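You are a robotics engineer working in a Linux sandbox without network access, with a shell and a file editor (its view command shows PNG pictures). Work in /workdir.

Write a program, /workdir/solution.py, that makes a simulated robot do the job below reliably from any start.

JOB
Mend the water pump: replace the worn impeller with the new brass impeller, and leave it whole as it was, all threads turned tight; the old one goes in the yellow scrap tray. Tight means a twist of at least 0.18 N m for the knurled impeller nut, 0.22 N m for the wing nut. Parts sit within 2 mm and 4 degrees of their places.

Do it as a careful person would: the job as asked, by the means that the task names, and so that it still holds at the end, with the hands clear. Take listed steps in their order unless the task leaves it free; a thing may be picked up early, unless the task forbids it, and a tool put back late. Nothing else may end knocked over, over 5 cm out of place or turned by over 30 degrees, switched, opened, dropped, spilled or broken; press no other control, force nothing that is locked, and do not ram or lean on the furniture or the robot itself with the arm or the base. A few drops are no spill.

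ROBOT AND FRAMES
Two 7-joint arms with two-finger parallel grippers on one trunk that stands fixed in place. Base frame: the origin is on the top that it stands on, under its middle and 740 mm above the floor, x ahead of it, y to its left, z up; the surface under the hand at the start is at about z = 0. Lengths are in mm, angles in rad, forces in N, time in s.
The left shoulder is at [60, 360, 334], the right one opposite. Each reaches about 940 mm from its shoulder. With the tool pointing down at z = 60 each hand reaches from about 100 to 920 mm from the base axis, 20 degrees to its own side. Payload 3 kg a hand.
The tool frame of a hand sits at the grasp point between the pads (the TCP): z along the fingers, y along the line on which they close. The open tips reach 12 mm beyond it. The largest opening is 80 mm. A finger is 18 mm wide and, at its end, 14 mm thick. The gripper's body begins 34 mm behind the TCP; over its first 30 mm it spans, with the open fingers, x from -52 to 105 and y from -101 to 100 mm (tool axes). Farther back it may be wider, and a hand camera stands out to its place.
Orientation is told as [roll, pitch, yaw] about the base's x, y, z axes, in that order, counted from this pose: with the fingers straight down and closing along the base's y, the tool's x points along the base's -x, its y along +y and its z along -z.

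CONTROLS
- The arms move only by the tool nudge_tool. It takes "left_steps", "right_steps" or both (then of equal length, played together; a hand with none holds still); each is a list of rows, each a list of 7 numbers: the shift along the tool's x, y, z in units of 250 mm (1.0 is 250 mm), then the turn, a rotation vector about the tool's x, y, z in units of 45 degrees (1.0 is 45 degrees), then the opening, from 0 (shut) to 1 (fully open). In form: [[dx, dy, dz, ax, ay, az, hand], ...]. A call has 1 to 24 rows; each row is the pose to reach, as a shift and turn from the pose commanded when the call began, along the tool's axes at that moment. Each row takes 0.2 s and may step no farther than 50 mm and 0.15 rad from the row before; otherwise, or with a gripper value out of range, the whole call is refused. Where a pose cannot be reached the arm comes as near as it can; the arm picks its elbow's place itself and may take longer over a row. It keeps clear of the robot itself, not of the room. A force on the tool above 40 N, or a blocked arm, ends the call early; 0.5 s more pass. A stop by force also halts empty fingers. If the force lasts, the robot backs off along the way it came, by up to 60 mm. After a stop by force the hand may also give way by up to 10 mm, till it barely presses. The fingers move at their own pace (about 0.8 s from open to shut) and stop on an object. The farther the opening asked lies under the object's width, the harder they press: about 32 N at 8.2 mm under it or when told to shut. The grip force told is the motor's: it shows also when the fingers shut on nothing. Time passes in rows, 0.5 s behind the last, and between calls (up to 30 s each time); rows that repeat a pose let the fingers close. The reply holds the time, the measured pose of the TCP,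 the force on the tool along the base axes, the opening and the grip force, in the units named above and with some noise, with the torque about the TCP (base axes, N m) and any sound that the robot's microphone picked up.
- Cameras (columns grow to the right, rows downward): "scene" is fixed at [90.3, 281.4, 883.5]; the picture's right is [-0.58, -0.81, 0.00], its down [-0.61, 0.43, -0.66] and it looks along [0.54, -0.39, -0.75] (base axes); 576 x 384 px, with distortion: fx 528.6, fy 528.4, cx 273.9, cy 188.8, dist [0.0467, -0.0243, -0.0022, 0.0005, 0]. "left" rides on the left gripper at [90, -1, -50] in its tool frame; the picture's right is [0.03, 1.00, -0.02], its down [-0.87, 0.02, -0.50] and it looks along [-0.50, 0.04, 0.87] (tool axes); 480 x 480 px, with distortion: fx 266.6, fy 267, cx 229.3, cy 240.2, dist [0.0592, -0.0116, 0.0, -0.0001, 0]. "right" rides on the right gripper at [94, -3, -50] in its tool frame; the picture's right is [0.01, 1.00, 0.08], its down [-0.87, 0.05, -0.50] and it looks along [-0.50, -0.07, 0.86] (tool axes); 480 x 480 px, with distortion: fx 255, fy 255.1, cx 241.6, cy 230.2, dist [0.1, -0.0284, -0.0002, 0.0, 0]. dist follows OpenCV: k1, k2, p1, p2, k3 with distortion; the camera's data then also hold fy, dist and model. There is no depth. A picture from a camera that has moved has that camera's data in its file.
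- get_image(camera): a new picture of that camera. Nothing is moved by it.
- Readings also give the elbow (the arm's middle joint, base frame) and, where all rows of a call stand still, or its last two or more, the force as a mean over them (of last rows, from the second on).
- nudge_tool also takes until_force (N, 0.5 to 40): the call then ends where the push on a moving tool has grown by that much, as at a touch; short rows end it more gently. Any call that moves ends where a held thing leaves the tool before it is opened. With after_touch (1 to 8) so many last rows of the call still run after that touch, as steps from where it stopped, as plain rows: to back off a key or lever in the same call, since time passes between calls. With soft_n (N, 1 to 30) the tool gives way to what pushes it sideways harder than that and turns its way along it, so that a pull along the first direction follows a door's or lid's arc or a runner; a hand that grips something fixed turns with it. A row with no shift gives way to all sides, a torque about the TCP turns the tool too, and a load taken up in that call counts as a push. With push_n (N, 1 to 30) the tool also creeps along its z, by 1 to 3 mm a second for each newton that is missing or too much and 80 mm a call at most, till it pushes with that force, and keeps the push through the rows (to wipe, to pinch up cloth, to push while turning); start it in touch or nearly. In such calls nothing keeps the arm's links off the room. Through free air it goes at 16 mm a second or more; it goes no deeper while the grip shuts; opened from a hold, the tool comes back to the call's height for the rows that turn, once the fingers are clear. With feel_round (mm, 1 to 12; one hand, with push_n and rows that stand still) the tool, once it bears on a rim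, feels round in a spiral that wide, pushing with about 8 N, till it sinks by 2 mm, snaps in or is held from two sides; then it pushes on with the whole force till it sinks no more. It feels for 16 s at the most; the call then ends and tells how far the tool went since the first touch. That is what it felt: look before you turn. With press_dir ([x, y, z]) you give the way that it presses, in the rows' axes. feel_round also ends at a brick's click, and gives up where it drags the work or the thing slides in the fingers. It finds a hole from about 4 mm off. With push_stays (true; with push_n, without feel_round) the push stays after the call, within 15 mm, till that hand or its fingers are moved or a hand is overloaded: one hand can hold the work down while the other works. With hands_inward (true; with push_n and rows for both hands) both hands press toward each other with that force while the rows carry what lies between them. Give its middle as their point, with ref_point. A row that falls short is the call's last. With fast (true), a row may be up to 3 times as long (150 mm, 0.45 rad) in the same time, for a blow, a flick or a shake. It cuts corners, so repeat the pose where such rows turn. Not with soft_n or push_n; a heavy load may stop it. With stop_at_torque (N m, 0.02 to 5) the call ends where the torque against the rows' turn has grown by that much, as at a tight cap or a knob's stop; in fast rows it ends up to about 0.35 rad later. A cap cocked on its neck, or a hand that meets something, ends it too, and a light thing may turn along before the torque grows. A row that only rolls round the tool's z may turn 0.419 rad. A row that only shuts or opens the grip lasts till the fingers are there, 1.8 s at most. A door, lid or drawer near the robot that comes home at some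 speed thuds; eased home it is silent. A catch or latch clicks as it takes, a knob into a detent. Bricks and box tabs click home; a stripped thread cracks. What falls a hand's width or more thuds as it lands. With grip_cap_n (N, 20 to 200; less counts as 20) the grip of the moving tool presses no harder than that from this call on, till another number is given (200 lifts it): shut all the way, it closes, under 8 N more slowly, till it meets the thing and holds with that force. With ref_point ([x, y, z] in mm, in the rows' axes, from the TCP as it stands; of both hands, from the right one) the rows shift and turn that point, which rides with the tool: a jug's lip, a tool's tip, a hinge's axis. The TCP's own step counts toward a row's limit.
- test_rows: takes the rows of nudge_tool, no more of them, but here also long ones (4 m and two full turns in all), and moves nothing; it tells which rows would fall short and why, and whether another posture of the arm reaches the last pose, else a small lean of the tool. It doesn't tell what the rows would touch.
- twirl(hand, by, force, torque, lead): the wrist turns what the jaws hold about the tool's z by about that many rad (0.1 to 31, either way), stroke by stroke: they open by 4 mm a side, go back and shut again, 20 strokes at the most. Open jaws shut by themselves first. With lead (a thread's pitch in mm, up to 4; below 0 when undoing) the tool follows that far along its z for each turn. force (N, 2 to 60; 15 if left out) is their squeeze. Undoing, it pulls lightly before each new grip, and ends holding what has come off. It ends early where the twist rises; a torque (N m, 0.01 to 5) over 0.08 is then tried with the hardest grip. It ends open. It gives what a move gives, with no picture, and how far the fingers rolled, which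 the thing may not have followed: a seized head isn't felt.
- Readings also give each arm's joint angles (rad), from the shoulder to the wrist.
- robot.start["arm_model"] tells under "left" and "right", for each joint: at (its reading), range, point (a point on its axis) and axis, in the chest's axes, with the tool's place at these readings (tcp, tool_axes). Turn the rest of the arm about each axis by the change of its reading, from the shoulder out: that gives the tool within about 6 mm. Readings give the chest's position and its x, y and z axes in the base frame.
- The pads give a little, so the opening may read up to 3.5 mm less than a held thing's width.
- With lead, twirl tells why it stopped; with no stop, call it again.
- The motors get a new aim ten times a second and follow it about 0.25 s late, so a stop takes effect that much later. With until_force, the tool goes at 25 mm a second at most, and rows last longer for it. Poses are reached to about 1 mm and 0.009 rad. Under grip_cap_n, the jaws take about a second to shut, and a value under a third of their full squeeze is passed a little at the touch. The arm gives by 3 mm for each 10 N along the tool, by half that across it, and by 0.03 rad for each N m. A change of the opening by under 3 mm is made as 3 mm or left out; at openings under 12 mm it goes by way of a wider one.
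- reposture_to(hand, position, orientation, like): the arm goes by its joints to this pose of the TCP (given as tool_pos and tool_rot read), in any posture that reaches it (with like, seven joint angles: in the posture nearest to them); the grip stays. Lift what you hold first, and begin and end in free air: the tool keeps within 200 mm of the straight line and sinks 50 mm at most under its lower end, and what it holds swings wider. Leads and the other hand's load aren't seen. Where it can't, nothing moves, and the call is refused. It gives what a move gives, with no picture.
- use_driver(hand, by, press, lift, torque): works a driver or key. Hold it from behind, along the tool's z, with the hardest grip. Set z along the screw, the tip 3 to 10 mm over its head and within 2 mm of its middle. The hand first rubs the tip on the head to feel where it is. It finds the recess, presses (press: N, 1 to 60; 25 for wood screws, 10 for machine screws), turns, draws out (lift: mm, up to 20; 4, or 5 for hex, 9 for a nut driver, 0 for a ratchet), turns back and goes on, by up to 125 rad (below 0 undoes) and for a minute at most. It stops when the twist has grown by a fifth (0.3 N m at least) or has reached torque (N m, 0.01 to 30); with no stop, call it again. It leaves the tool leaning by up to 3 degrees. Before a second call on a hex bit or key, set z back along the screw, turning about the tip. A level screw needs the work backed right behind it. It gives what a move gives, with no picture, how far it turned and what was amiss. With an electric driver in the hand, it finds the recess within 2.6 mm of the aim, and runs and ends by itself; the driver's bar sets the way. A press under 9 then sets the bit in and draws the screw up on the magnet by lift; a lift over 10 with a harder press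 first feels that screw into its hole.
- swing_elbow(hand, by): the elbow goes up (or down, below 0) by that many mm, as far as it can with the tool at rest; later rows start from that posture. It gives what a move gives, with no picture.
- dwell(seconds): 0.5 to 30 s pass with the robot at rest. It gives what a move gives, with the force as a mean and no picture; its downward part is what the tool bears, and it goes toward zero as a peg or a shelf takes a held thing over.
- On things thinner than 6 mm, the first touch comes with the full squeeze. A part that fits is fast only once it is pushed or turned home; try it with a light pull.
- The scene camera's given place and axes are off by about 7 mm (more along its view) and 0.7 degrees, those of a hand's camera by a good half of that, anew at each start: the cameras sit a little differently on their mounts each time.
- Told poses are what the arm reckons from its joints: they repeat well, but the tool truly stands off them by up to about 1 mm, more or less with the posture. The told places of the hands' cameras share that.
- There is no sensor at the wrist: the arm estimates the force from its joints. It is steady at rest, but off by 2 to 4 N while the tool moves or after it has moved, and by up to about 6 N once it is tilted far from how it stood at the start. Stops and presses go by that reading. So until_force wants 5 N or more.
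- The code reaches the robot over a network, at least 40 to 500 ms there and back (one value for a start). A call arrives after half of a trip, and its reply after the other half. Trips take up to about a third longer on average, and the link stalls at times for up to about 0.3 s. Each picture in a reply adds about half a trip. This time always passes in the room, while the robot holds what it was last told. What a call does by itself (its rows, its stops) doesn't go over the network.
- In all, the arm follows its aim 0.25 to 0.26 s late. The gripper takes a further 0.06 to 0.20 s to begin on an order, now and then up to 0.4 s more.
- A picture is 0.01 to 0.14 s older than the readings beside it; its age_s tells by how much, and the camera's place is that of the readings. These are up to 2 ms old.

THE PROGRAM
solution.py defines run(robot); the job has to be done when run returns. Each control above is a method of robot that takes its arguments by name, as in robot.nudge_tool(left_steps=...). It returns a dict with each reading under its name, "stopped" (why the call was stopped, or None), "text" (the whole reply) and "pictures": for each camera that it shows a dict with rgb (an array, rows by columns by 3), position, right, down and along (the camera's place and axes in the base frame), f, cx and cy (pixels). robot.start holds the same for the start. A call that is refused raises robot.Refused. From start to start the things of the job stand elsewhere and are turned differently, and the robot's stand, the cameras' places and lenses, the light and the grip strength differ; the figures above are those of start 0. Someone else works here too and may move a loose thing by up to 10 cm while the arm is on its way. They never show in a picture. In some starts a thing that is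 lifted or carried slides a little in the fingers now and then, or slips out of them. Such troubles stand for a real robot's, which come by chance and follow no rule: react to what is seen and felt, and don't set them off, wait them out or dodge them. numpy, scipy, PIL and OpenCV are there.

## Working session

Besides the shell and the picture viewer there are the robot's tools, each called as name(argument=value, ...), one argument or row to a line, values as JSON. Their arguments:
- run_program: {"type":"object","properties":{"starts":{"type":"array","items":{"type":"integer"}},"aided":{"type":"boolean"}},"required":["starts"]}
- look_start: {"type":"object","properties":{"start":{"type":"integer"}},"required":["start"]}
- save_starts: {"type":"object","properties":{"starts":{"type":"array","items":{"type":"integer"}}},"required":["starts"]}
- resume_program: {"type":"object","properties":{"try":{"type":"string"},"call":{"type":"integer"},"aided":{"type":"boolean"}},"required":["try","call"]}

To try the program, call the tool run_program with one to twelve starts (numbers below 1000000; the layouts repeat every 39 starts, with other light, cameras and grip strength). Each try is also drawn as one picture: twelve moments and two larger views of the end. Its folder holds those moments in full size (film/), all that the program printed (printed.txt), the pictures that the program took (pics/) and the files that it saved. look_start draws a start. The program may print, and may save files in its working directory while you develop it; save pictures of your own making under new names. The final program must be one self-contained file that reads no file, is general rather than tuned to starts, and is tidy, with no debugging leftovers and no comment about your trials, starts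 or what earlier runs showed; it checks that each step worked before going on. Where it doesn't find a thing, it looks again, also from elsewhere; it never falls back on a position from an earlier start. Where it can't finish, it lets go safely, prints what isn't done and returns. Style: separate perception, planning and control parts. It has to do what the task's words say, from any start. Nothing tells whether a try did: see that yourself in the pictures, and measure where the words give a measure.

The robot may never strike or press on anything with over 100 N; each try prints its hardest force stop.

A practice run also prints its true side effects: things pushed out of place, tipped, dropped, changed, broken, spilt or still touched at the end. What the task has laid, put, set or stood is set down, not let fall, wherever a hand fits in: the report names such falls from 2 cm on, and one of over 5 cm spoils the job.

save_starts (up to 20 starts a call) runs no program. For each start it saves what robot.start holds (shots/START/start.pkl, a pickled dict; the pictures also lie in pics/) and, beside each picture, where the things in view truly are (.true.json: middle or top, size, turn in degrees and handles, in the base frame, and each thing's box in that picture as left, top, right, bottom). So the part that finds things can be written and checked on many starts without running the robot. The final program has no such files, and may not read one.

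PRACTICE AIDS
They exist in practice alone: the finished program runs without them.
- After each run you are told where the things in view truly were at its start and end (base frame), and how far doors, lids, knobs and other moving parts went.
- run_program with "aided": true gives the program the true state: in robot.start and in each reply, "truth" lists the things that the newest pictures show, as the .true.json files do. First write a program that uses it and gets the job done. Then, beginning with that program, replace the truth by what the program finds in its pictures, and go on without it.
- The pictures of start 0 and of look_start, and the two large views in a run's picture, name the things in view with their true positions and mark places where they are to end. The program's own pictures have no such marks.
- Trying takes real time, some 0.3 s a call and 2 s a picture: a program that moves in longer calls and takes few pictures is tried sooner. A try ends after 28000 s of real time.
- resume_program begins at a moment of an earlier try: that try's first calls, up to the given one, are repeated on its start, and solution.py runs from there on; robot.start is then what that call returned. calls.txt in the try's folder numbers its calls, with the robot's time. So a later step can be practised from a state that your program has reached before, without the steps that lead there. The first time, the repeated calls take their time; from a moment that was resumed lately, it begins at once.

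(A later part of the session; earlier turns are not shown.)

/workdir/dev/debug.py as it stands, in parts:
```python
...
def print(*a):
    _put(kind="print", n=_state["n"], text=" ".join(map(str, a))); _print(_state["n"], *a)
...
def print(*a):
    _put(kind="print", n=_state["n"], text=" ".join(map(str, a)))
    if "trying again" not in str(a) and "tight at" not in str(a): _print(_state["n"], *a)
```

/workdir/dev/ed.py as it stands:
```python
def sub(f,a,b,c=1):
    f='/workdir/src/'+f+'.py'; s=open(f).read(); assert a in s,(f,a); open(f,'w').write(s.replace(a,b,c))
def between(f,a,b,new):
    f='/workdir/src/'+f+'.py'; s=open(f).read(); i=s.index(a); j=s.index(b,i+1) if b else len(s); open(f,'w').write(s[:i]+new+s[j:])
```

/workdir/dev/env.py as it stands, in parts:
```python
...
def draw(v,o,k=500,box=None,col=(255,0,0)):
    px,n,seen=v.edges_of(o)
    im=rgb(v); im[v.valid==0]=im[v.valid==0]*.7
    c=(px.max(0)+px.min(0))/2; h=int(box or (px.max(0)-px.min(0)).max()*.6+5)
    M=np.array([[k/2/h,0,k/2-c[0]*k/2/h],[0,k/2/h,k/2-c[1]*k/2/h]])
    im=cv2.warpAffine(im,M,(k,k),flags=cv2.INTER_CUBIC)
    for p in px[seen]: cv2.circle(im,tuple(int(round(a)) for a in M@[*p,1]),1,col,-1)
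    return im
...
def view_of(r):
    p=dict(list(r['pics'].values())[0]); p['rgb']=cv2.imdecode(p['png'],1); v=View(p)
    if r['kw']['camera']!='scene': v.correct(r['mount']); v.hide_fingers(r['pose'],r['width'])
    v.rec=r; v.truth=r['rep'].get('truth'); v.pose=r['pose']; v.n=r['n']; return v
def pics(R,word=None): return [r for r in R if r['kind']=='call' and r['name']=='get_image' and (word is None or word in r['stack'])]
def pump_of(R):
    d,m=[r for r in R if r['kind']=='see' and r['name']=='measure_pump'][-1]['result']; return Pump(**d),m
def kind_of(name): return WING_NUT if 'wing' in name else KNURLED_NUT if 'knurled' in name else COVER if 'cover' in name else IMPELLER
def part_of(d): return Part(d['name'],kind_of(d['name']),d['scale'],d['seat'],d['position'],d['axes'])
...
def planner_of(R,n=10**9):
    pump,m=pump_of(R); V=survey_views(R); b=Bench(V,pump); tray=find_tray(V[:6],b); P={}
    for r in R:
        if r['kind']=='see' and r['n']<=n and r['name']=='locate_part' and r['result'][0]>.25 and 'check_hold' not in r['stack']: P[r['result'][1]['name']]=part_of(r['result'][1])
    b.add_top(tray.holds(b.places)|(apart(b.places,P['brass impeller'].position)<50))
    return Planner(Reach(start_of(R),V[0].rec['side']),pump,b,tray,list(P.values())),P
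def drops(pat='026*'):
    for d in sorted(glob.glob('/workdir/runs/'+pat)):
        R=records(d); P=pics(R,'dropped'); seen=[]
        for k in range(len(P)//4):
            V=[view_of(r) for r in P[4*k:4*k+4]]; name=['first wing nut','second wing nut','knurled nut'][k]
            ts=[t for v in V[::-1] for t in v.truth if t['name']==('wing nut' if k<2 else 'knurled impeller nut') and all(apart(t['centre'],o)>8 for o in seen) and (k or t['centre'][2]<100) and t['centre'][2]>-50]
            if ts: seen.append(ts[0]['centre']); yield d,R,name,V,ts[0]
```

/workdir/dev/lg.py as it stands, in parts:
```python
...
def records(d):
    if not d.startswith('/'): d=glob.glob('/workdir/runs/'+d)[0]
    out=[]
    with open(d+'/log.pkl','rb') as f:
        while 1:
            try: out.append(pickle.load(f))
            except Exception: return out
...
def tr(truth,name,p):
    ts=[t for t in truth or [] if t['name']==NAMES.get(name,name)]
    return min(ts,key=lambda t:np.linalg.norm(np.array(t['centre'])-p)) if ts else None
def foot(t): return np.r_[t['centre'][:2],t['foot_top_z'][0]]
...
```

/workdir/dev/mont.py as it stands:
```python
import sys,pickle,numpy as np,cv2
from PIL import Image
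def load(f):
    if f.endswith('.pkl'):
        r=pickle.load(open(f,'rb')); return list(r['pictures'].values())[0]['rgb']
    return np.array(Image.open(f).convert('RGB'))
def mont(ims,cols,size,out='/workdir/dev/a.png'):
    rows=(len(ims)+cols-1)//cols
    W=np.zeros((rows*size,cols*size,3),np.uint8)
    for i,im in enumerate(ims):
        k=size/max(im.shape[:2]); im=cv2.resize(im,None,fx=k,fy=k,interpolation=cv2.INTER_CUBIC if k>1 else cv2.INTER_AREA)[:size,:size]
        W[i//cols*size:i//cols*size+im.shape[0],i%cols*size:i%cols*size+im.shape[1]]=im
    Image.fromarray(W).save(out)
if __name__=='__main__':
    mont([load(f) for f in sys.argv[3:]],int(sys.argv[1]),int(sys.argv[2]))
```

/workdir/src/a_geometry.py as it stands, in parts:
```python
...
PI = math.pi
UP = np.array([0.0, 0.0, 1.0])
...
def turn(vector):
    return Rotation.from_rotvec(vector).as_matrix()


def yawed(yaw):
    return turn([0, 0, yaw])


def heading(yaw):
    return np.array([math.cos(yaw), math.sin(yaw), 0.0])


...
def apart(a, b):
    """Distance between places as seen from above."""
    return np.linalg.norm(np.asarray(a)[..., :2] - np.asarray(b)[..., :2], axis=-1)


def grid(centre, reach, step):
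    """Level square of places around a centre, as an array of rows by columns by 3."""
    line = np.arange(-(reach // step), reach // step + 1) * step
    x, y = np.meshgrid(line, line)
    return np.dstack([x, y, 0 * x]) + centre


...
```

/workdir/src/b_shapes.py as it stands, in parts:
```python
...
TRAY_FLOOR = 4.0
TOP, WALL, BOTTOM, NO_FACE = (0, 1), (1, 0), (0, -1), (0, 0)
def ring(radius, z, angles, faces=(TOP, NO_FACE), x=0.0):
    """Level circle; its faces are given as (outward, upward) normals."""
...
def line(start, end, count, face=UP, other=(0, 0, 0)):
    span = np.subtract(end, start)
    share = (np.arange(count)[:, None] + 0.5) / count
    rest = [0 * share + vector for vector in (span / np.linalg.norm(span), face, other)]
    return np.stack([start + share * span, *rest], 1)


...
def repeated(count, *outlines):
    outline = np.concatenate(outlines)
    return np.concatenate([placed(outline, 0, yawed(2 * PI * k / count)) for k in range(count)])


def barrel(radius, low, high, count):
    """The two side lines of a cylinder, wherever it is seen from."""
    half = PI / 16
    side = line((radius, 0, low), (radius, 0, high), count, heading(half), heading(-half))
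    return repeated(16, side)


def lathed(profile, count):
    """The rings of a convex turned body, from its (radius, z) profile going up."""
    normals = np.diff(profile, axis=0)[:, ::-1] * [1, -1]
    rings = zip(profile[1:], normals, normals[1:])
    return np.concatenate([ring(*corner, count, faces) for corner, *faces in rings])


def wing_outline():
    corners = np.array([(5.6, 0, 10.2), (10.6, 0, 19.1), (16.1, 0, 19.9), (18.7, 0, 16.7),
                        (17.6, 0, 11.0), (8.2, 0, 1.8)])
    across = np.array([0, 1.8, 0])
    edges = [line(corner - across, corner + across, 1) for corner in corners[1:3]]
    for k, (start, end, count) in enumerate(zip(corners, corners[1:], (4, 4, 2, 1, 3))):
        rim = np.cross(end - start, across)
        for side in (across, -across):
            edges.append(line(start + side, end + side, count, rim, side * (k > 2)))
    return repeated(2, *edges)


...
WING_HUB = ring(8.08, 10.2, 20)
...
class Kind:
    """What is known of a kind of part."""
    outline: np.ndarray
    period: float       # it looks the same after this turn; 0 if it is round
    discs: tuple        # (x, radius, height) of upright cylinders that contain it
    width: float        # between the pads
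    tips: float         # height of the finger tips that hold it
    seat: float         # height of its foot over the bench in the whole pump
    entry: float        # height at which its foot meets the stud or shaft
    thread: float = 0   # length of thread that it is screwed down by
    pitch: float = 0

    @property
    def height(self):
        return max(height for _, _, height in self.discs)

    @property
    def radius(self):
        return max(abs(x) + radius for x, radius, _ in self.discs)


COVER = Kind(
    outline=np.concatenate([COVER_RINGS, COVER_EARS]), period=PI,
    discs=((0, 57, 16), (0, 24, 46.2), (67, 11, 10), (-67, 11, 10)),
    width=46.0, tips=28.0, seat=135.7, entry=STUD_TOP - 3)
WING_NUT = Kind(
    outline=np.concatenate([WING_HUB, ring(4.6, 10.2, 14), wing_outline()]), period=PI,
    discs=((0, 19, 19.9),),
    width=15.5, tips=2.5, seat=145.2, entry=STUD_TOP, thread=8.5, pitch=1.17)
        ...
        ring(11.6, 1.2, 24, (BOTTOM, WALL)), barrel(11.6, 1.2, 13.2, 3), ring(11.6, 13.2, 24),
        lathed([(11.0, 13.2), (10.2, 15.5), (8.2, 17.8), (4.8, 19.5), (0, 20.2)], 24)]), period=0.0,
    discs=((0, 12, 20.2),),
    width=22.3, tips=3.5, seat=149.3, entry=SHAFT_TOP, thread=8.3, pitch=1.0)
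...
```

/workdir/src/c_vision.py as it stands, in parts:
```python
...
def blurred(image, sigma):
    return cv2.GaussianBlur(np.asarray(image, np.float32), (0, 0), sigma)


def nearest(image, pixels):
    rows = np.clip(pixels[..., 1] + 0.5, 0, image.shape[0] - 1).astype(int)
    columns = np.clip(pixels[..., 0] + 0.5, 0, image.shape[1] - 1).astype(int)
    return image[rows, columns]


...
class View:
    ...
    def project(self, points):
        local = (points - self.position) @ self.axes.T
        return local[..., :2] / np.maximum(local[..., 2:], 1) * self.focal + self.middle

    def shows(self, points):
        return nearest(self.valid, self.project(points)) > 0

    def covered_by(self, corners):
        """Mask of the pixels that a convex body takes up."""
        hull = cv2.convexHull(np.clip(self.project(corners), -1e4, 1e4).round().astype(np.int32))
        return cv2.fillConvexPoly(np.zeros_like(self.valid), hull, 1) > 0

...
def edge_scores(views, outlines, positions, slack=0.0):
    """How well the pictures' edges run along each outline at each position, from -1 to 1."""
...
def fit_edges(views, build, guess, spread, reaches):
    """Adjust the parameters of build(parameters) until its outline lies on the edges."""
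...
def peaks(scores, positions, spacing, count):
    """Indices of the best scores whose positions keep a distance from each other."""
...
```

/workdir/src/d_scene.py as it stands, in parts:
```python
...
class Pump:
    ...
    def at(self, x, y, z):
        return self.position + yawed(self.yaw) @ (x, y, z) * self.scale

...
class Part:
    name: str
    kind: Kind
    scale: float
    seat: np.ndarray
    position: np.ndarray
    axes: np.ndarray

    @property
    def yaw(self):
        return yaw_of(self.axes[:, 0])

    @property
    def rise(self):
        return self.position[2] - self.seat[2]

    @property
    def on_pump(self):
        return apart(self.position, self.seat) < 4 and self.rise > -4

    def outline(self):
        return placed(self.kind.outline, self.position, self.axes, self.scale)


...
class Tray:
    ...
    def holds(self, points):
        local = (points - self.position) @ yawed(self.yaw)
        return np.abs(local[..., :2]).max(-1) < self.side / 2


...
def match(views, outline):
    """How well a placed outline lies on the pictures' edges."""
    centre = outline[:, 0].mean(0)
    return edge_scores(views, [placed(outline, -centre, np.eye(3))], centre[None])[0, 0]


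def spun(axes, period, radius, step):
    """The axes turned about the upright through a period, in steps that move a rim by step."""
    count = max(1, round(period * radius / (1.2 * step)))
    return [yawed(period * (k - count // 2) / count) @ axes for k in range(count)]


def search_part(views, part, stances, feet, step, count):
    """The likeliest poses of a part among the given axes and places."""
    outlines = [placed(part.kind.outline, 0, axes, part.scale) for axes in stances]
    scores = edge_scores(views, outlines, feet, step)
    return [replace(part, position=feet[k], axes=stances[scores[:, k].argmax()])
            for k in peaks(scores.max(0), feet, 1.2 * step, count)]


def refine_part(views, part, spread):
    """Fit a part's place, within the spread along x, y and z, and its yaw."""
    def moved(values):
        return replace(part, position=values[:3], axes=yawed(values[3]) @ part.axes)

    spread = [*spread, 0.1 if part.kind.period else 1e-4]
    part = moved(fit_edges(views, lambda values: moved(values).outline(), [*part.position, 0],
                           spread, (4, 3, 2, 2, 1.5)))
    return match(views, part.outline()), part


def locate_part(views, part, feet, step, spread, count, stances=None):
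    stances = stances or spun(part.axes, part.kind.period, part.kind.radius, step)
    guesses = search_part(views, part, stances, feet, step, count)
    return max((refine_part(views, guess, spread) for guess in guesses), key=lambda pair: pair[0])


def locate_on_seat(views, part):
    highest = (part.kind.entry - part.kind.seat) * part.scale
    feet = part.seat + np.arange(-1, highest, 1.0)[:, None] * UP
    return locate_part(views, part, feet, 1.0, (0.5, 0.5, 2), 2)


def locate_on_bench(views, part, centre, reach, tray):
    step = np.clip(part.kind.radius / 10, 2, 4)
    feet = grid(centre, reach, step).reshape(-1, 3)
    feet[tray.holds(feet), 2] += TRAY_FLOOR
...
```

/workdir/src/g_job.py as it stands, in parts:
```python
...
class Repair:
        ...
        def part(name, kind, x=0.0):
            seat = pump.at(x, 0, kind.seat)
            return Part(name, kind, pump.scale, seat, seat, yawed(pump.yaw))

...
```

View /workdir/dev/a.png

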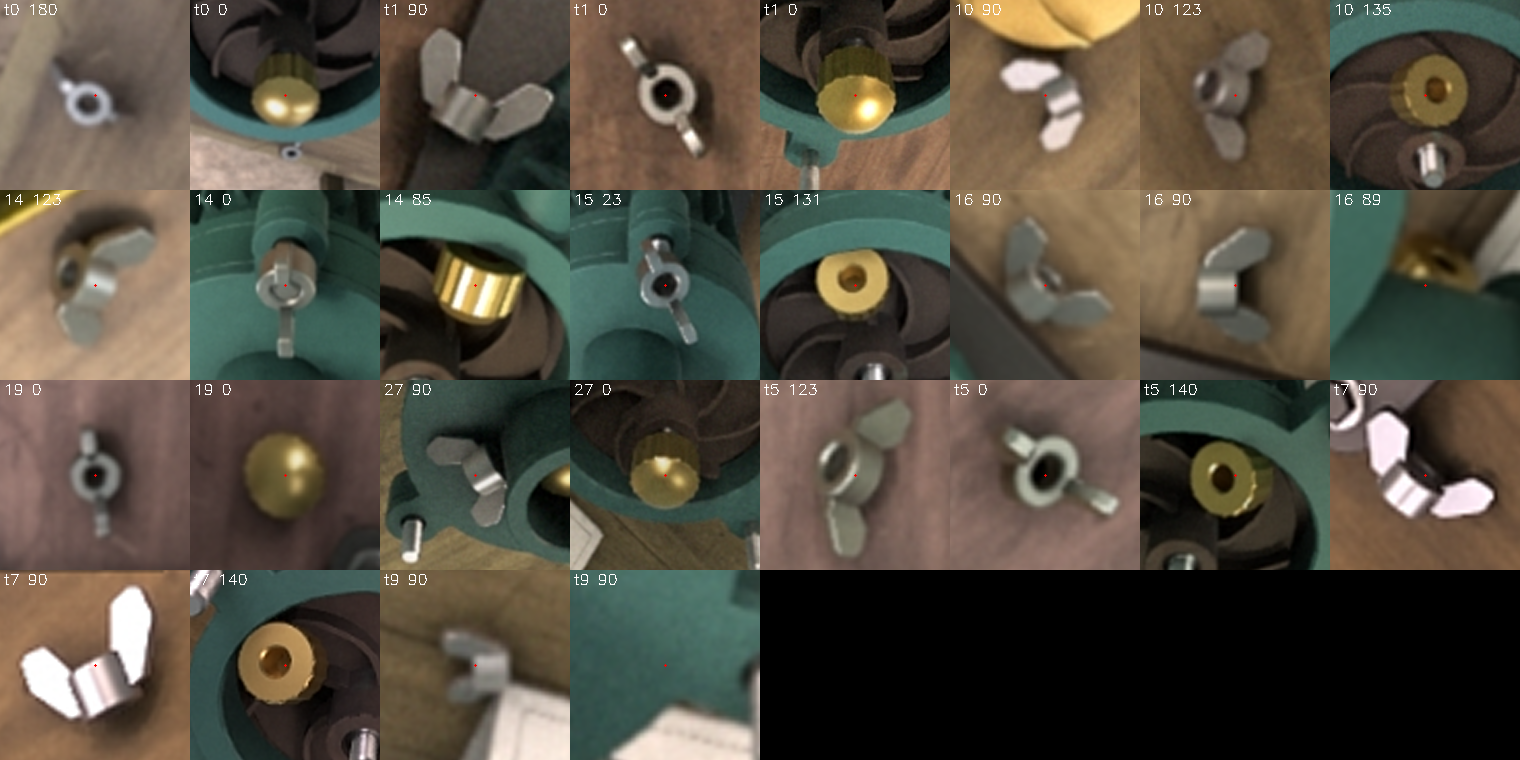

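```bash
cd /workdir/dev; cat > t_out.py <<'EOF'
from env import *
import collections
def wings(mode):
    corners = np.array([(5.6, 0, 10.2), (10.6, 0, 19.1), (16.1, 0, 19.9), (18.7, 0, 16.7),(17.6, 0, 11.0), (8.2, 0, 1.8)])
    across = np.array([0, 1.8, 0])
    edges = [line(corner - across, corner + across, 1) for corner in corners[1:3]] if mode<2 else []
    for k, (start, end, count) in enumerate(zip(corners, corners[1:], (4, 3, 2, 2, 4))):
        rim = np.cross(end - start, across)
        for side in (across, -across): edges.append(line(start + side, end + side, count, rim, side * (k > 2 or mode>0)))
    return repeated(2, *edges)
side=np.linspace(.45,PI-.45,7)
hub=[repeated(2,ring(8.08,10.2,side,(TOP,NO_FACE)),ring(8.08,10.2,side[:-1]+.18,(TOP,WALL))),ring(4.6,10.2,12),ring(8.08,0,18,(BOTTOM,WALL)),ring(4.6,0,12,(BOTTOM,NO_FACE))]
hub2=[WING_HUB,ring(4.6,10.2,14),ring(8.08,0,18,(BOTTOM,WALL)),ring(4.6,0,12,(BOTTOM,NO_FACE))]
var={'old':WING_NUT.outline,'A':np.concatenate([*hub,wings(0)]),'B':np.concatenate([*hub,wings(1)]),'C':np.concatenate([*hub,wings(2)]),'D':np.concatenate([*hub,wings(2),barrel(8.08,0,10.2,3)]),'E':np.concatenate([*hub2,wings(2)])}
S=collections.defaultdict(list)
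for d in sorted(glob.glob('/workdir/runs/02[05]*')):
    V=[]
    for r in records(d):
        if r['kind']=='call' and r['name']=='get_image': V.append(r)
        if r['kind']=='see' and r['name']=='locate_part' and 'wing' in r['result'][1]['name'] and len(r['args'][2])<1000:
            a=r['args']; vs=[view_of(x) for x in V[-len(a[0]):]]; p=part_of(a[1]); w=r['stack'][-1]
            t=tr(vs[-1].truth,p.name,p.position)
            if not t: continue
            for k,o in var.items():
                q=replace(p,kind=replace(WING_NUT,outline=o))
                sc,s=locate_part(vs,q,a[2],a[3],a[4],a[5],[q.axes] if 'hand' in w else None)
                S[w,k].append((sc,*(s.position-foot(t)),abs((np.degrees(s.yaw)-t['yaw']+90)%180-90)))
for k in sorted(S):
    a=np.array(S[k]); print('%-16s %-4s'%k,len(a),np.sort(a[:,0])[:3],'%.2f'%np.median(a[:,0]),a[:,1:4].std(0),np.sort(a[:,3])[[0,1,len(a)//2,-2,-1]],np.sort(a[:,4])[-2:])
EOF
time python3 t_out.py
```

```text
locate_in_hand   A    59 [0.16 0.21 0.22] 0.48 [0.58 0.83 0.74] [-2.35 -1.67 -0.16  1.36  1.39] [53.03 81.45]
locate_in_hand   B    59 [0.14 0.18 0.2 ] 0.47 [0.56 0.83 0.74] [-2.09 -1.77 -0.15  1.3   1.47] [53.49 81.45]
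locate_in_hand   C    59 [0.14 0.23 0.23] 0.45 [0.54 0.82 0.75] [-1.97 -1.74  0.12  1.36  1.62] [53.49 81.45]
locate_in_hand   D    59 [0.14 0.23 0.23] 0.45 [0.54 0.82 0.75] [-1.97 -1.74  0.12  1.36  1.62] [53.49 81.45]
locate_in_hand   E    59 [0.14 0.18 0.2 ] 0.41 [0.56 0.83 0.8 ] [-2.08 -1.77  0.06  1.58  1.86] [53.57 81.45]
locate_in_hand   old  59 [0.06 0.11 0.16] 0.43 [0.61 0.84 1.68] [-10.76  -4.75  -0.14   1.25   2.65] [52.69 81.43]
locate_on_bench  A    54 [0.5  0.52 0.52] 0.62 [0.62 0.69 0.64] [-1.96 -1.95 -0.85  0.28  0.29] [0.84 1.05]
locate_on_bench  B    54 [0.43 0.43 0.47] 0.59 [0.62 0.67 0.64] [-1.97 -1.94 -0.85  0.29  0.29] [23.8 29.9]
locate_on_bench  C    54 [0.45 0.46 0.46] 0.57 [0.63 0.71 0.64] [-1.98 -1.98 -0.86  0.29  0.29] [26.47 29.93]
locate_on_bench  D    54 [0.44 0.45 0.46] 0.57 [0.62 0.69 0.64] [-1.98 -1.96 -0.87  0.28  0.29] [26.   29.76]
locate_on_bench  E    54 [0.42 0.44 0.44] 0.52 [0.63 0.75 0.64] [-1.96 -1.96 -0.84  0.29  0.3 ] [29.8  32.15]
locate_on_bench  old  54 [0.53 0.55 0.56] 0.66 [0.63 0.69 0.64] [-1.94 -1.92 -0.84  0.3   0.3 ] [1.01 1.21]
locate_on_seat   A    118 [0.39 0.42 0.42] 0.52 [0.58 0.63 0.6 ] [-2.1  -2.03 -0.62  0.53  0.62] [0.9  1.33]
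locate_on_seat   B    118 [0.4  0.41 0.42] 0.52 [0.57 0.63 0.57] [-1.98 -1.83 -0.57  0.58  0.7 ] [1.05 1.2 ]
locate_on_seat   C    118 [0.4  0.4  0.41] 0.53 [0.57 0.63 0.58] [-1.97 -1.91 -0.57  0.58  0.69] [0.93 1.14]
locate_on_seat   D    118 [0.39 0.4  0.4 ] 0.50 [0.58 0.63 0.58] [-1.95 -1.93 -0.57  0.58  0.7 ] [0.93 1.2 ]
locate_on_seat   E    118 [0.37 0.37 0.39] 0.50 [0.58 0.64 0.59] [-1.99 -1.96 -0.56  0.64  0.71] [0.96 1.29]
locate_on_seat   old  118 [0.38 0.39 0.4 ] 0.53 [0.58 0.63 0.62] [-2.17 -2.14 -0.66  0.52  0.56] [0.74 0.76]
real	1m31.305s
user	1m31.936s
sys	0m0.500s
```

```bash
cd /workdir/dev; cat > t3.py <<'EOF'
from env import *
ims=[]
for d in sorted(glob.glob('/workdir/runs/02[05]*')):
    V=[]
    for r in records(d):
        if r['kind']=='call' and r['name']=='get_image': V.append(r)
        if r['kind']=='see' and r['name']=='locate_in_hand' and 'wing' in r['result'][1]['name']:
            p=part_of(r['args'][1]); t=tr(V[-1]['rep']['truth'],p.name,p.position)
            e=(np.degrees(p.yaw)-t['yaw']+90)%180-90; h=(np.degrees(V[-1]['pose'][5])-t['yaw']+90)%180-90
            if abs(e)>8: print(d[-11:],r['n'],r['stack'][-2],'%.0f hand-nut %.0f'%(e,h),t['tilt'],V[-1]['width'],'%.2f'%r['result'][0]); ims.append(draw(view_of(V[-1]),p.outline(),250,70))
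mont(ims[:6],6,250)
EOF
python3 t3.py
```

```text
020_start17 154 carry -11 hand-nut -11 0 15.2 0.48
025_start11 570 height_over -49 hand-nut 2 0 17.4 0.50
025_start12 216 carry -13 hand-nut -13 0 15.0 0.50
025_start12 221 height_over 27 hand-nut -22 0 14.3 0.53
025_start12 574 carry -10 hand-nut -25 1 14.6 0.43
025_start12 643 height_over 81 hand-nut -1 0 15.6 0.48
025_start13 169 carry -25 hand-nut -25 0 16.2 0.51
```

```bash
cd /workdir/dev; cat > t3.py <<'EOF'
from env import *
ims=[]
for d in sorted(glob.glob('/workdir/runs/02[05]*')):
    V=[];out=[]
    for r in records(d):
        if r['kind']=='call' and r['name']=='get_image': V.append(r)
        if r['kind']=='see' and r['name']=='locate_in_hand' and 'nut' not in r['result'][1]['name']:
            p=part_of(r['args'][1]); t=tr(V[-1]['rep']['truth'],p.name,p.position); per=np.degrees(p.kind.period); v=view_of(V[-1])
            f=lambda p:(np.degrees(p.yaw)-t['yaw']+per/2)%per-per/2
            s,q=locate_part([v],p,p.position-np.arange(-3,14,.6)[:,None]*UP,.6,(1,.5,2),3,[p.axes])
            out.append('%s %.1f/%.1f'%(p.name[:2],f(p),f(q)))
            if p.kind is COVER and 'put_on' in r['stack']: ims.append(draw(v,p.outline(),380,240))
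    print(d[-11:],*out)
mont(ims[2:6],4,380)
EOF
python3 t3.py
```

```text
020_start12 co 0.3/-0.2 wo 3.1/3.3
020_start17 co -0.0/-0.3 wo 6.9/5.9 br 3.9/1.4 co -0.4/-0.6
/020_start2 co 0.0/-0.3 wo 3.2/2.2
/020_start8 co 0.2/0.5 wo 3.9/3.2 br 0.4/-0.9 co 0.3/0.1
025_start11 co -0.5/-0.7 wo -4.2/-3.0 br -0.6/-1.3 co 0.2/0.5
025_start12 co -0.4/-0.5 wo 2.7/2.8 br -0.7/-0.6 co 0.2/-0.1
025_start13 co -0.3/-0.5 wo 3.2/2.8 br -0.4/-0.0 br 1.5/2.9 co -0.4/-0.5
/025_start2 co 0.1/-0.1 wo 5.2/2.9 br -1.0/0.2 co -0.2/-0.3
025_start23 co 0.1/0.2 wo 2.9/2.5 br -0.1/-0.7 co 0.2/0.3
025_start29 co -0.2/-0.3 wo -3.0/-3.3 br -1.0/-0.4 co -0.4/-0.3
/025_start3 co 0.4/0.2 wo 2.0/1.6
025_start32
025_start34 co -0.4/-0.5 wo 2.8/2.7 br -1.3/-0.2 co 0.4/0.2
025_start36 co 0.4/0.2 wo 3.2/3.0 br -1.9/-0.7 co -0.6/-0.4
/025_start4 co -0.2/-0.2 wo 2.8/3.0 br -1.0/-0.9 co -0.3/-0.4
/025_start6 co -0.1/-0.3 wo 4.0/2.4 br -6.0/-3.1 co -0.2/0.1
```

View /workdir/dev/a.png

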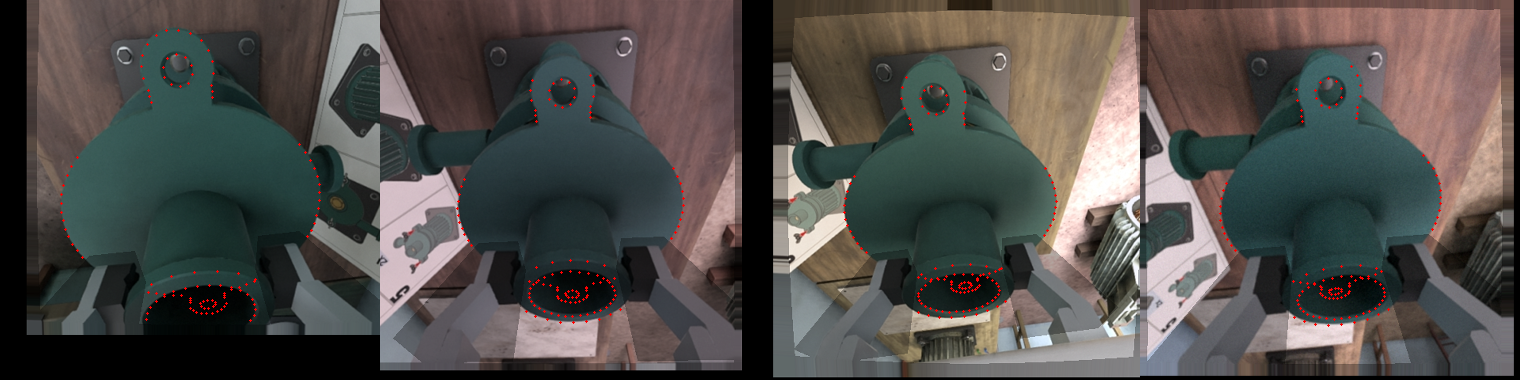

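```bash
cd /workdir/dev; python3 - <<'EOF'
from ed import *
sub('b_shapes','(4, 4, 2, 1, 3)','(4, 3, 2, 2, 4)')
sub('b_shapes','''    return repeated(2, *edges)
''','''    between_wings = np.linspace(0.45, PI - 0.45, 13)
    edges += [ring(8.08, 10.2, between_wings[::2]), ring(8.08, 10.2, between_wings[1::2], (TOP, WALL))]
    return np.concatenate([repeated(2, *edges), ring(4.6, 10.2, 12),
                           ring(8.08, 0, 18, (BOTTOM, WALL)), ring(4.6, 0, 12, (BOTTOM, NO_FACE))])
''')
sub('b_shapes','outline=np.concatenate([WING_HUB, ring(4.6, 10.2, 14), wing_outline()]), period=PI,','outline=wing_outline(), period=PI, lying=((PI / 2, 0.31), (PI / 2, -0.31), (2.15, 0), (PI, 0)),')
sub('b_shapes','''        lathed([(11.0, 13.2), (10.2, 15.5), (8.2, 17.8), (4.8, 19.5), (0, 20.2)], 24)]), period=0.0,
''','''        lathed([(11.0, 13.2), (10.2, 15.5), (8.2, 17.8), (4.8, 19.5), (0, 20.2)], 24),
        ring(11.0, 0, 12, (BOTTOM, NO_FACE)), ring(4.6, 0, 14, (BOTTOM, NO_FACE))]),
    period=0.0, lying=((PI / 4, 0), (PI / 2, 0), (3 * PI / 4, 0), (PI, 0)),
''')
sub('b_shapes','''    pitch: float = 0
''','''    pitch: float = 0
    lying: tuple = ()   # (tilt, turn about its own axis) of the ways that it lies when fallen over
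''')
sub('d_scene','''    @property
    def rise(self):''','''    @property
    def tilt(self):
        return math.acos(np.clip(self.axes[2, 2], -1, 1))

    @property
    def middle(self):
        return self.position + self.axes[:, 2] * self.kind.height * self.scale / 2

    def posed(self, middle, axes):
        return replace(self, position=middle - axes[:, 2] * self.kind.height * self.scale / 2, axes=axes)

    @property
    def rise(self):''')
between('d_scene','def spun(',None,'''def spun(axes, period, radius, step):
    """The axes turned about the upright through a period, in steps that move a rim by step."""
    count = max(1, round(period * radius / (1.2 * step)))
    return [yawed(period * (k - count // 2) / count) @ axes for k in range(count)]


def all_stances(part, step):
    kind, stances = part.kind, []
    for tilt, spin in ((0, 0), *kind.lying):
        axes = yawed(part.yaw) @ turn([tilt, 0, 0]) @ yawed(spin)
        stances += spun(axes, 2 * PI if tilt % PI else kind.period, kind.radius, step)
    return stances


def search_part(views, part, stances, grounds, step, count):
    """The likeliest poses of a part among the given axes and the places that it may rest on."""
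    middles = grounds + UP * part.kind.height * part.scale / 2
    scores = edge_scores(views, [part.posed(0, axes).outline() for axes in stances], middles, step)
    return [part.posed(middles[k], stances[scores[:, k].argmax()])
            for k in peaks(scores.max(0), middles, 1.2 * step, count)]


def refine_part(views, part, spread):
    """Fit a part's pose within the spread along x, y and z; a toppled part is free in all ways."""
    def moved(values):
        return part.posed(values[:3], turn(values[3:]) @ part.axes)

    upright = [*spread, 1e-5, 1e-5, 0.1 if part.kind.period else 1e-5]
    spread = upright if part.tilt < 0.2 else [3, 3, 3, 0.2, 0.2, 0.2]
    fitted = moved(fit_edges(views, lambda values: moved(values).outline(), [*part.middle, 0, 0, 0],
                             spread, (4, 3, 2, 2, 1.5)))
    return match(views, fitted.outline()), fitted


def locate_part(views, part, stances, grounds, step, spread, count):
    guesses = search_part(views, part, stances, grounds, step, count)
    return max((refine_part(views, guess, spread) for guess in guesses), key=lambda pair: pair[0])


def locate_on_seat(views, part):
    kind = part.kind
    feet = part.seat + np.arange(-1, (kind.entry - kind.seat) * part.scale, 1.0)[:, None] * UP
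    stances = spun(yawed(part.yaw), kind.period, kind.radius, 1.0)
    return locate_part(views, part, stances, feet, 1.0, (0.5, 0.5, 2), 2)


def locate_on_bench(views, part, centre, reach, tray):
    step = np.clip(part.kind.radius / 10, 2, 4)
    feet = grid(centre, reach, step).reshape(-1, 3)
    feet[tray.holds(feet), 2] += TRAY_FLOOR
    return locate_part(views, part, all_stances(part, step), feet, step, (3, 3, 0.3), 5 + int(reach // 10))


def locate_in_hand(view, part):
    feet = part.position - np.arange(-3, 14, 0.6)[:, None] * UP
    stances = spun(part.axes, 1.1 if part.kind is WING_NUT else 0, part.kind.radius, 0.6)
    return locate_part([view], part, stances, feet, 0.6, (1, 0.5, 2), 3)


''')
EOF
cat > t_stray.py <<'EOF'
from env import *
ims=[]; half=int(sys.argv[1])
for i,(d,R,name,V,t) in enumerate(drops()):
    if i%2!=half: continue
    t0=time.time(); pump,m=pump_of(R); c=np.array(t['centre']); part=Part(name,kind_of(name),pump.scale,c,c,np.eye(3))
    top=grid(pump.position,80*pump.scale,3).reshape(-1,3)
    if 'wing' in name: top=np.concatenate([top[apart(top,pump.position)<78*pump.scale]+z*pump.scale*UP for z in (145,150,156)])
    else: top=np.concatenate([top[apart(top,pump.position)<42*pump.scale]+z*pump.scale*UP for z in (126,131,136)])
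    s1=locate_part(V,part,all_stances(part,3),top,3,(3,3,3),8)
    body=np.array([pump.at(*(r*heading(k*PI/6)+z*UP)) for k in range(12) for r,z in ((48,10),(58,112),(58,148),(24,182))])
    for v in V: v.valid[v.covered_by(body)]=0
    g=grid(np.r_[np.mean([v.position for v in V],0)[:2],pump.position[2]],220,3.5).reshape(-1,3)
    busy=np.array([np.where(v.shows(g+9*UP),nearest(blurred(np.linalg.norm(v.grain,axis=2),7),v.project(g+9*UP)),np.nan) for v in V])
    ok=(np.isfinite(busy).sum(0)>=2); b=np.where(ok,np.nanmean(np.where(ok,busy,0),0),0); bt=b[apart(g,c).argmin()]
    g=g[b>.08]
    s2=locate_part(V,part,all_stances(part,3.5),g,3.5,(3,3,3),12)
    s3=locate_part(V,part,all_stances(part,2),grid(c-10*UP,4,2).reshape(-1,3),2,(3,3,3),4) if c[2]<60 else (0,part)
    f=lambda s:'%.2f e%3.0f t%3.0f'%(s[0],np.linalg.norm(s[1].middle-c),np.degrees(s[1].tilt))
    print(d[-2:],name[:5],'z%3.0f t%3.0f'%(c[2],t['tilt']),'| top',f(s1),'| ground',f(s2),'| true',f(s3),'views',sum(v.shows(c) for v in V),'busy %.2f'%bt,len(g),'%.0fs'%(time.time()-t0),flush=True)
EOF
export OMP_NUM_THREADS=1; python3 t_stray.py 0 > /tmp/a.txt 2>&1 & python3 t_stray.py 1 2>&1; wait; cat /tmp/a.txt
```

```text
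t0 knurl z166 t  0 | top 0.40 e 41 t132 | ground 0.66 e319 t 50 | true 0.00 e 10 t  0 views 0 busy 0.00 14306 80s
t1 secon z  1 t  0 | top 0.26 e238 t176 | ground 0.48 e  1 t  0 | true 0.48 e  1 t  0 views 3 busy 0.72 13618 155s
10 first z  1 t 90 | top 0.30 e199 t 86 | ground 0.42 e  3 t 96 | true 0.40 e  3 t 97 views 4 busy 0.69 14204 163s
10 knurl z134 t135 | top 0.70 e  2 t133 | ground 0.51 e314 t 43 | true 0.00 e 10 t  0 views 0 busy 0.00 14271 96s
Still running in the background as job /tmp/bash_jobs.1000/f9e29e06fc85 (pid 5800).
```

```bash
J=/tmp/bash_jobs.1000/f9e29e06fc85; cat $J/rc 2>/dev/null; tail -30 $J/stdout; echo ----; tail -30 /tmp/a.txt; ps aux | grep python | head; cd /workdir; wc -l src/*.py; ls dev; ls
```

```text
t0 knurl z166 t  0 | top 0.40 e 41 t132 | ground 0.66 e319 t 50 | true 0.00 e 10 t  0 views 0 busy 0.00 14306 80s
t1 secon z  1 t  0 | top 0.26 e238 t176 | ground 0.48 e  1 t  0 | true 0.48 e  1 t  0 views 3 busy 0.72 13618 155s
10 first z  1 t 90 | top 0.30 e199 t 86 | ground 0.42 e  3 t 96 | true 0.40 e  3 t 97 views 4 busy 0.69 14204 163s
10 knurl z134 t135 | top 0.70 e  2 t133 | ground 0.51 e314 t 43 | true 0.00 e 10 t  0 views 0 busy 0.00 14271 96s
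----
t0 first z  9 t180 | top 0.28 e286 t122 | ground 0.53 e  2 t178 | true 0.52 e  2 t172 views 4 busy 0.66 13980 143s
t1 first z  9 t 90 | top 0.28 e173 t 83 | ground 0.34 e280 t119 | true 0.54 e  2 t 91 views 3 busy 0.70 14367 174s
t1 knurl z180 t  0 | top 0.40 e 48 t139 | ground 0.54 e240 t 81 | true 0.00 e 11 t  0 views 0 busy 0.00 14661 101s
10 secon z  0 t123 | top 0.27 e295 t118 | ground 0.35 e252 t124 | true 0.34 e  1 t104 views 4 busy 0.62 13309 172s
agent     5943  0.0  0.0   4320  2656 ?        S    14:55   0:00 grep python
   86 src/a_geometry.py
  138 src/b_shapes.py
  144 src/c_vision.py
  325 src/d_scene.py
  242 src/e_planning.py
  140 src/f_control.py
  389 src/g_job.py
 1464 total
a.png
build.sh
debug.py
e1.py
ed.py
elbow.py
env.py
jt.py
lg.py
lib0.py
mont.py
names.py
p0.py
scenes0.png
scenes1.png
scores.py
slips.py
summ.py
t1.py
t2.py
t3.py
t_b.py
t_bench.py
t_coarse.py
t_ik.py
t_meas.py
t_out.py
t_parts.py
t_pump.py
t_scene.py
t_stray.py
t_table.py
t_tray.py
t_wing.py
torq.py
x1.py
x_drop.py
__pycache__
dev
pics
runs
shots
solution.py
src
start0
```

```bash
cd /workdir; cat src/a_geometry.py src/b_shapes.py
```

```text
"""Mend the water pump: open it, change the impeller for the brass one, and close it tight.

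Lengths are in mm, angles in rad, and places in the robot's base frame. A hand pose is the
vector (x, y, z, lean x, lean y, yaw): fingers down, turned by yaw, then tipped by the lean.
"""

import math
from dataclasses import dataclass, replace

import cv2
import numpy as np
from scipy.optimize import least_squares
from scipy.spatial.transform import Rotation


class Setback(Exception):
    """A step did not work out; it may be tried again."""


class GiveUp(Exception):
    """The job cannot be finished."""


# --------------------------------------------------------------------------------------
# Geometry
# --------------------------------------------------------------------------------------

PI = math.pi
UP = np.array([0.0, 0.0, 1.0])
FINGERS_DOWN = np.diag([-1.0, 1.0, -1.0])


def turn(vector):
    return Rotation.from_rotvec(vector).as_matrix()


def yawed(yaw):
    return turn([0, 0, yaw])


def heading(yaw):
    return np.array([math.cos(yaw), math.sin(yaw), 0.0])


def yaw_of(vector):
    return math.atan2(vector[1], vector[0])


def wrap(angle, period=2 * PI):
    return (angle + period / 2) % period - period / 2


def apart(a, b):
    """Distance between places as seen from above."""
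    return np.linalg.norm(np.asarray(a)[..., :2] - np.asarray(b)[..., :2], axis=-1)


def grid(centre, reach, step):
    """Level square of places around a centre, as an array of rows by columns by 3."""
    line = np.arange(-(reach // step), reach // step + 1) * step
    x, y = np.meshgrid(line, line)
    return np.dstack([x, y, 0 * x]) + centre


def upright_pose(position, yaw):
    return np.array([*position, 0.0, 0.0, yaw])


def changed(pose, rise=0.0, z=None, yaw=None):
    pose = np.array(pose, float)
    pose[2] = (pose[2] if z is None else z) + rise
    pose[5] = pose[5] if yaw is None else yaw
    return pose


def hand_axes(pose):
    return turn([pose[3], pose[4], 0]) @ yawed(pose[5]) @ FINGERS_DOWN


def hand_pose(position, axes, yaw_near):
    sine = np.cross(UP, -axes[:, 2])
    lean = sine / np.sinc(math.atan2(np.linalg.norm(sine), -axes[2, 2]) / PI)
    yaw = yaw_of(turn(-lean) @ -axes[:, 0])
    return np.array([*position, lean[0], lean[1], yaw_near + wrap(yaw - yaw_near)])


# --------------------------------------------------------------------------------------
# Shapes of the parts, at unit scale, with the origin in the middle of the foot
#
# An outline is an array of edge points, each with its place, its tangent and the normals
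# of two faces. The edge shows where just one of these faces looks at the camera.
# --------------------------------------------------------------------------------------

PUMP_TOP = 181.9
STUD_OFFSET = 67.0
STUD_TOP = 163.7
SHAFT_TOP = 161.0
TRAY_RIM = 29.0
TRAY_FLOOR = 4.0

TOP, WALL, BOTTOM, NO_FACE = (0, 1), (1, 0), (0, -1), (0, 0)


def ring(radius, z, angles, faces=(TOP, NO_FACE), x=0.0):
    """Level circle; its faces are given as (outward, upward) normals."""
    if np.isscalar(angles):
        angles = np.arange(angles) * 2 * PI / angles
    out = np.c_[np.cos(angles), np.sin(angles), 0 * angles]
    normals = [out * outward + UP * upward for outward, upward in faces]
    return np.stack([out * radius + [x, 0, z], np.cross(UP, out), *normals], 1)


def line(start, end, count, face=UP, other=(0, 0, 0)):
    span = np.subtract(end, start)
    share = (np.arange(count)[:, None] + 0.5) / count
    rest = [0 * share + vector for vector in (span / np.linalg.norm(span), face, other)]
    return np.stack([start + share * span, *rest], 1)


def placed(outline, position, axes, scale=1.0):
    outline = outline @ axes.T
    outline[:, 0] = outline[:, 0] * scale + position
    return outline


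def repeated(count, *outlines):
    outline = np.concatenate(outlines)
    return np.concatenate([placed(outline, 0, yawed(2 * PI * k / count)) for k in range(count)])


def barrel(radius, low, high, count):
    """The two side lines of a cylinder, wherever it is seen from."""
    half = PI / 16
    side = line((radius, 0, low), (radius, 0, high), count, heading(half), heading(-half))
    return repeated(16, side)


def lathed(profile, count):
    """The rings of a convex turned body, from its (radius, z) profile going up."""
    normals = np.diff(profile, axis=0)[:, ::-1] * [1, -1]
    rings = zip(profile[1:], normals, normals[1:])
    return np.concatenate([ring(*corner, count, faces) for corner, *faces in rings])


def wing_outline():
    corners = np.array([(5.6, 0, 10.2), (10.6, 0, 19.1), (16.1, 0, 19.9), (18.7, 0, 16.7),
                        (17.6, 0, 11.0), (8.2, 0, 1.8)])
    across = np.array([0, 1.8, 0])
    edges = [line(corner - across, corner + across, 1) for corner in corners[1:3]]
    for k, (start, end, count) in enumerate(zip(corners, corners[1:], (4, 3, 2, 2, 4))):
        rim = np.cross(end - start, across)
        for side in (across, -across):
            edges.append(line(start + side, end + side, count, rim, side * (k > 2)))
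    between_wings = np.linspace(0.45, PI - 0.45, 13)
    edges += [ring(8.08, 10.2, between_wings[::2]), ring(8.08, 10.2, between_wings[1::2], (TOP, WALL))]
    return np.concatenate([repeated(2, *edges), ring(4.6, 10.2, 12),
                           ring(8.08, 0, 18, (BOTTOM, WALL)), ring(4.6, 0, 12, (BOTTOM, NO_FACE))])


def vane_outline():
    radii = np.arange(14.0, 39.0, 3.0)
    tops = [radius * heading(-0.036 * (40.3 - radius)) + 10.2 * UP for radius in radii]
    return repeated(6, *[line(start, end, 1) for start, end in zip(tops, tops[1:])])


COVER_RINGS = np.concatenate([
    repeated(2, ring(56.5, 9.3, np.linspace(0.26, PI - 0.26, 32), (TOP, WALL))),
    ring(23.05, 46.2, 24), ring(16.8, 46.2, 32)])
COVER_EARS = repeated(
    2, ring(11.0, 9.4, np.linspace(-1.7, 1.7, 12), (TOP, WALL), STUD_OFFSET),
    line((57, 10, 9.4), (63, 10, 9.4), 3, UP, (0, 1, 0)),
    line((57, -10, 9.4), (63, -10, 9.4), 3, UP, (0, -1, 0)),
    ring(4.6, 9.4, 10, x=STUD_OFFSET))
WING_HUB = ring(8.08, 10.2, 20)
IMPELLER_RINGS = np.concatenate([
    lathed([(0, 0), (40.1, 0), (40.1, 3.0), (0, 3.0)], 40),
    ring(11.45, 25.9, 20), ring(5.5, 25.9, 14)])


@dataclass(frozen=True, eq=False)
class Kind:
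    """What is known of a kind of part."""
    outline: np.ndarray
    period: float       # it looks the same after this turn; 0 if it is round
    discs: tuple        # (x, radius, height) of upright cylinders that contain it
    width: float        # between the pads
    tips: float         # height of the finger tips that hold it
    seat: float         # height of its foot over the bench in the whole pump
    entry: float        # height at which its foot meets the stud or shaft
    thread: float = 0   # length of thread that it is screwed down by
    pitch: float = 0
    lying: tuple = ()   # (tilt, turn about its own axis) of the ways that it lies when fallen over

    @property
    def height(self):
        return max(height for _, _, height in self.discs)

    @property
    def radius(self):
        return max(abs(x) + radius for x, radius, _ in self.discs)


COVER = Kind(
    outline=np.concatenate([COVER_RINGS, COVER_EARS]), period=PI,
    discs=((0, 57, 16), (0, 24, 46.2), (67, 11, 10), (-67, 11, 10)),
    width=46.0, tips=28.0, seat=135.7, entry=STUD_TOP - 3)
WING_NUT = Kind(
    outline=wing_outline(), period=PI, lying=((PI / 2, 0.31), (PI / 2, -0.31), (2.15, 0), (PI, 0)),
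    discs=((0, 19, 19.9),),
    width=15.5, tips=2.5, seat=145.2, entry=STUD_TOP, thread=8.5, pitch=1.17)
KNURLED_NUT = Kind(
    outline=np.concatenate([
        ring(11.6, 1.2, 24, (BOTTOM, WALL)), barrel(11.6, 1.2, 13.2, 3), ring(11.6, 13.2, 24),
        lathed([(11.0, 13.2), (10.2, 15.5), (8.2, 17.8), (4.8, 19.5), (0, 20.2)], 24),
        ring(11.0, 0, 12, (BOTTOM, NO_FACE)), ring(4.6, 0, 14, (BOTTOM, NO_FACE))]),
    period=0.0, lying=((PI / 4, 0), (PI / 2, 0), (3 * PI / 4, 0), (PI, 0)),
    discs=((0, 12, 20.2),),
    width=22.3, tips=3.5, seat=149.3, entry=SHAFT_TOP, thread=8.3, pitch=1.0)
IMPELLER = Kind(
    outline=np.concatenate([IMPELLER_RINGS, vane_outline()]), period=PI / 3,
    discs=((0, 41, 12), (0, 12, 26.1)),
    width=23.0, tips=14.5, seat=122.4, entry=SHAFT_TOP)
```

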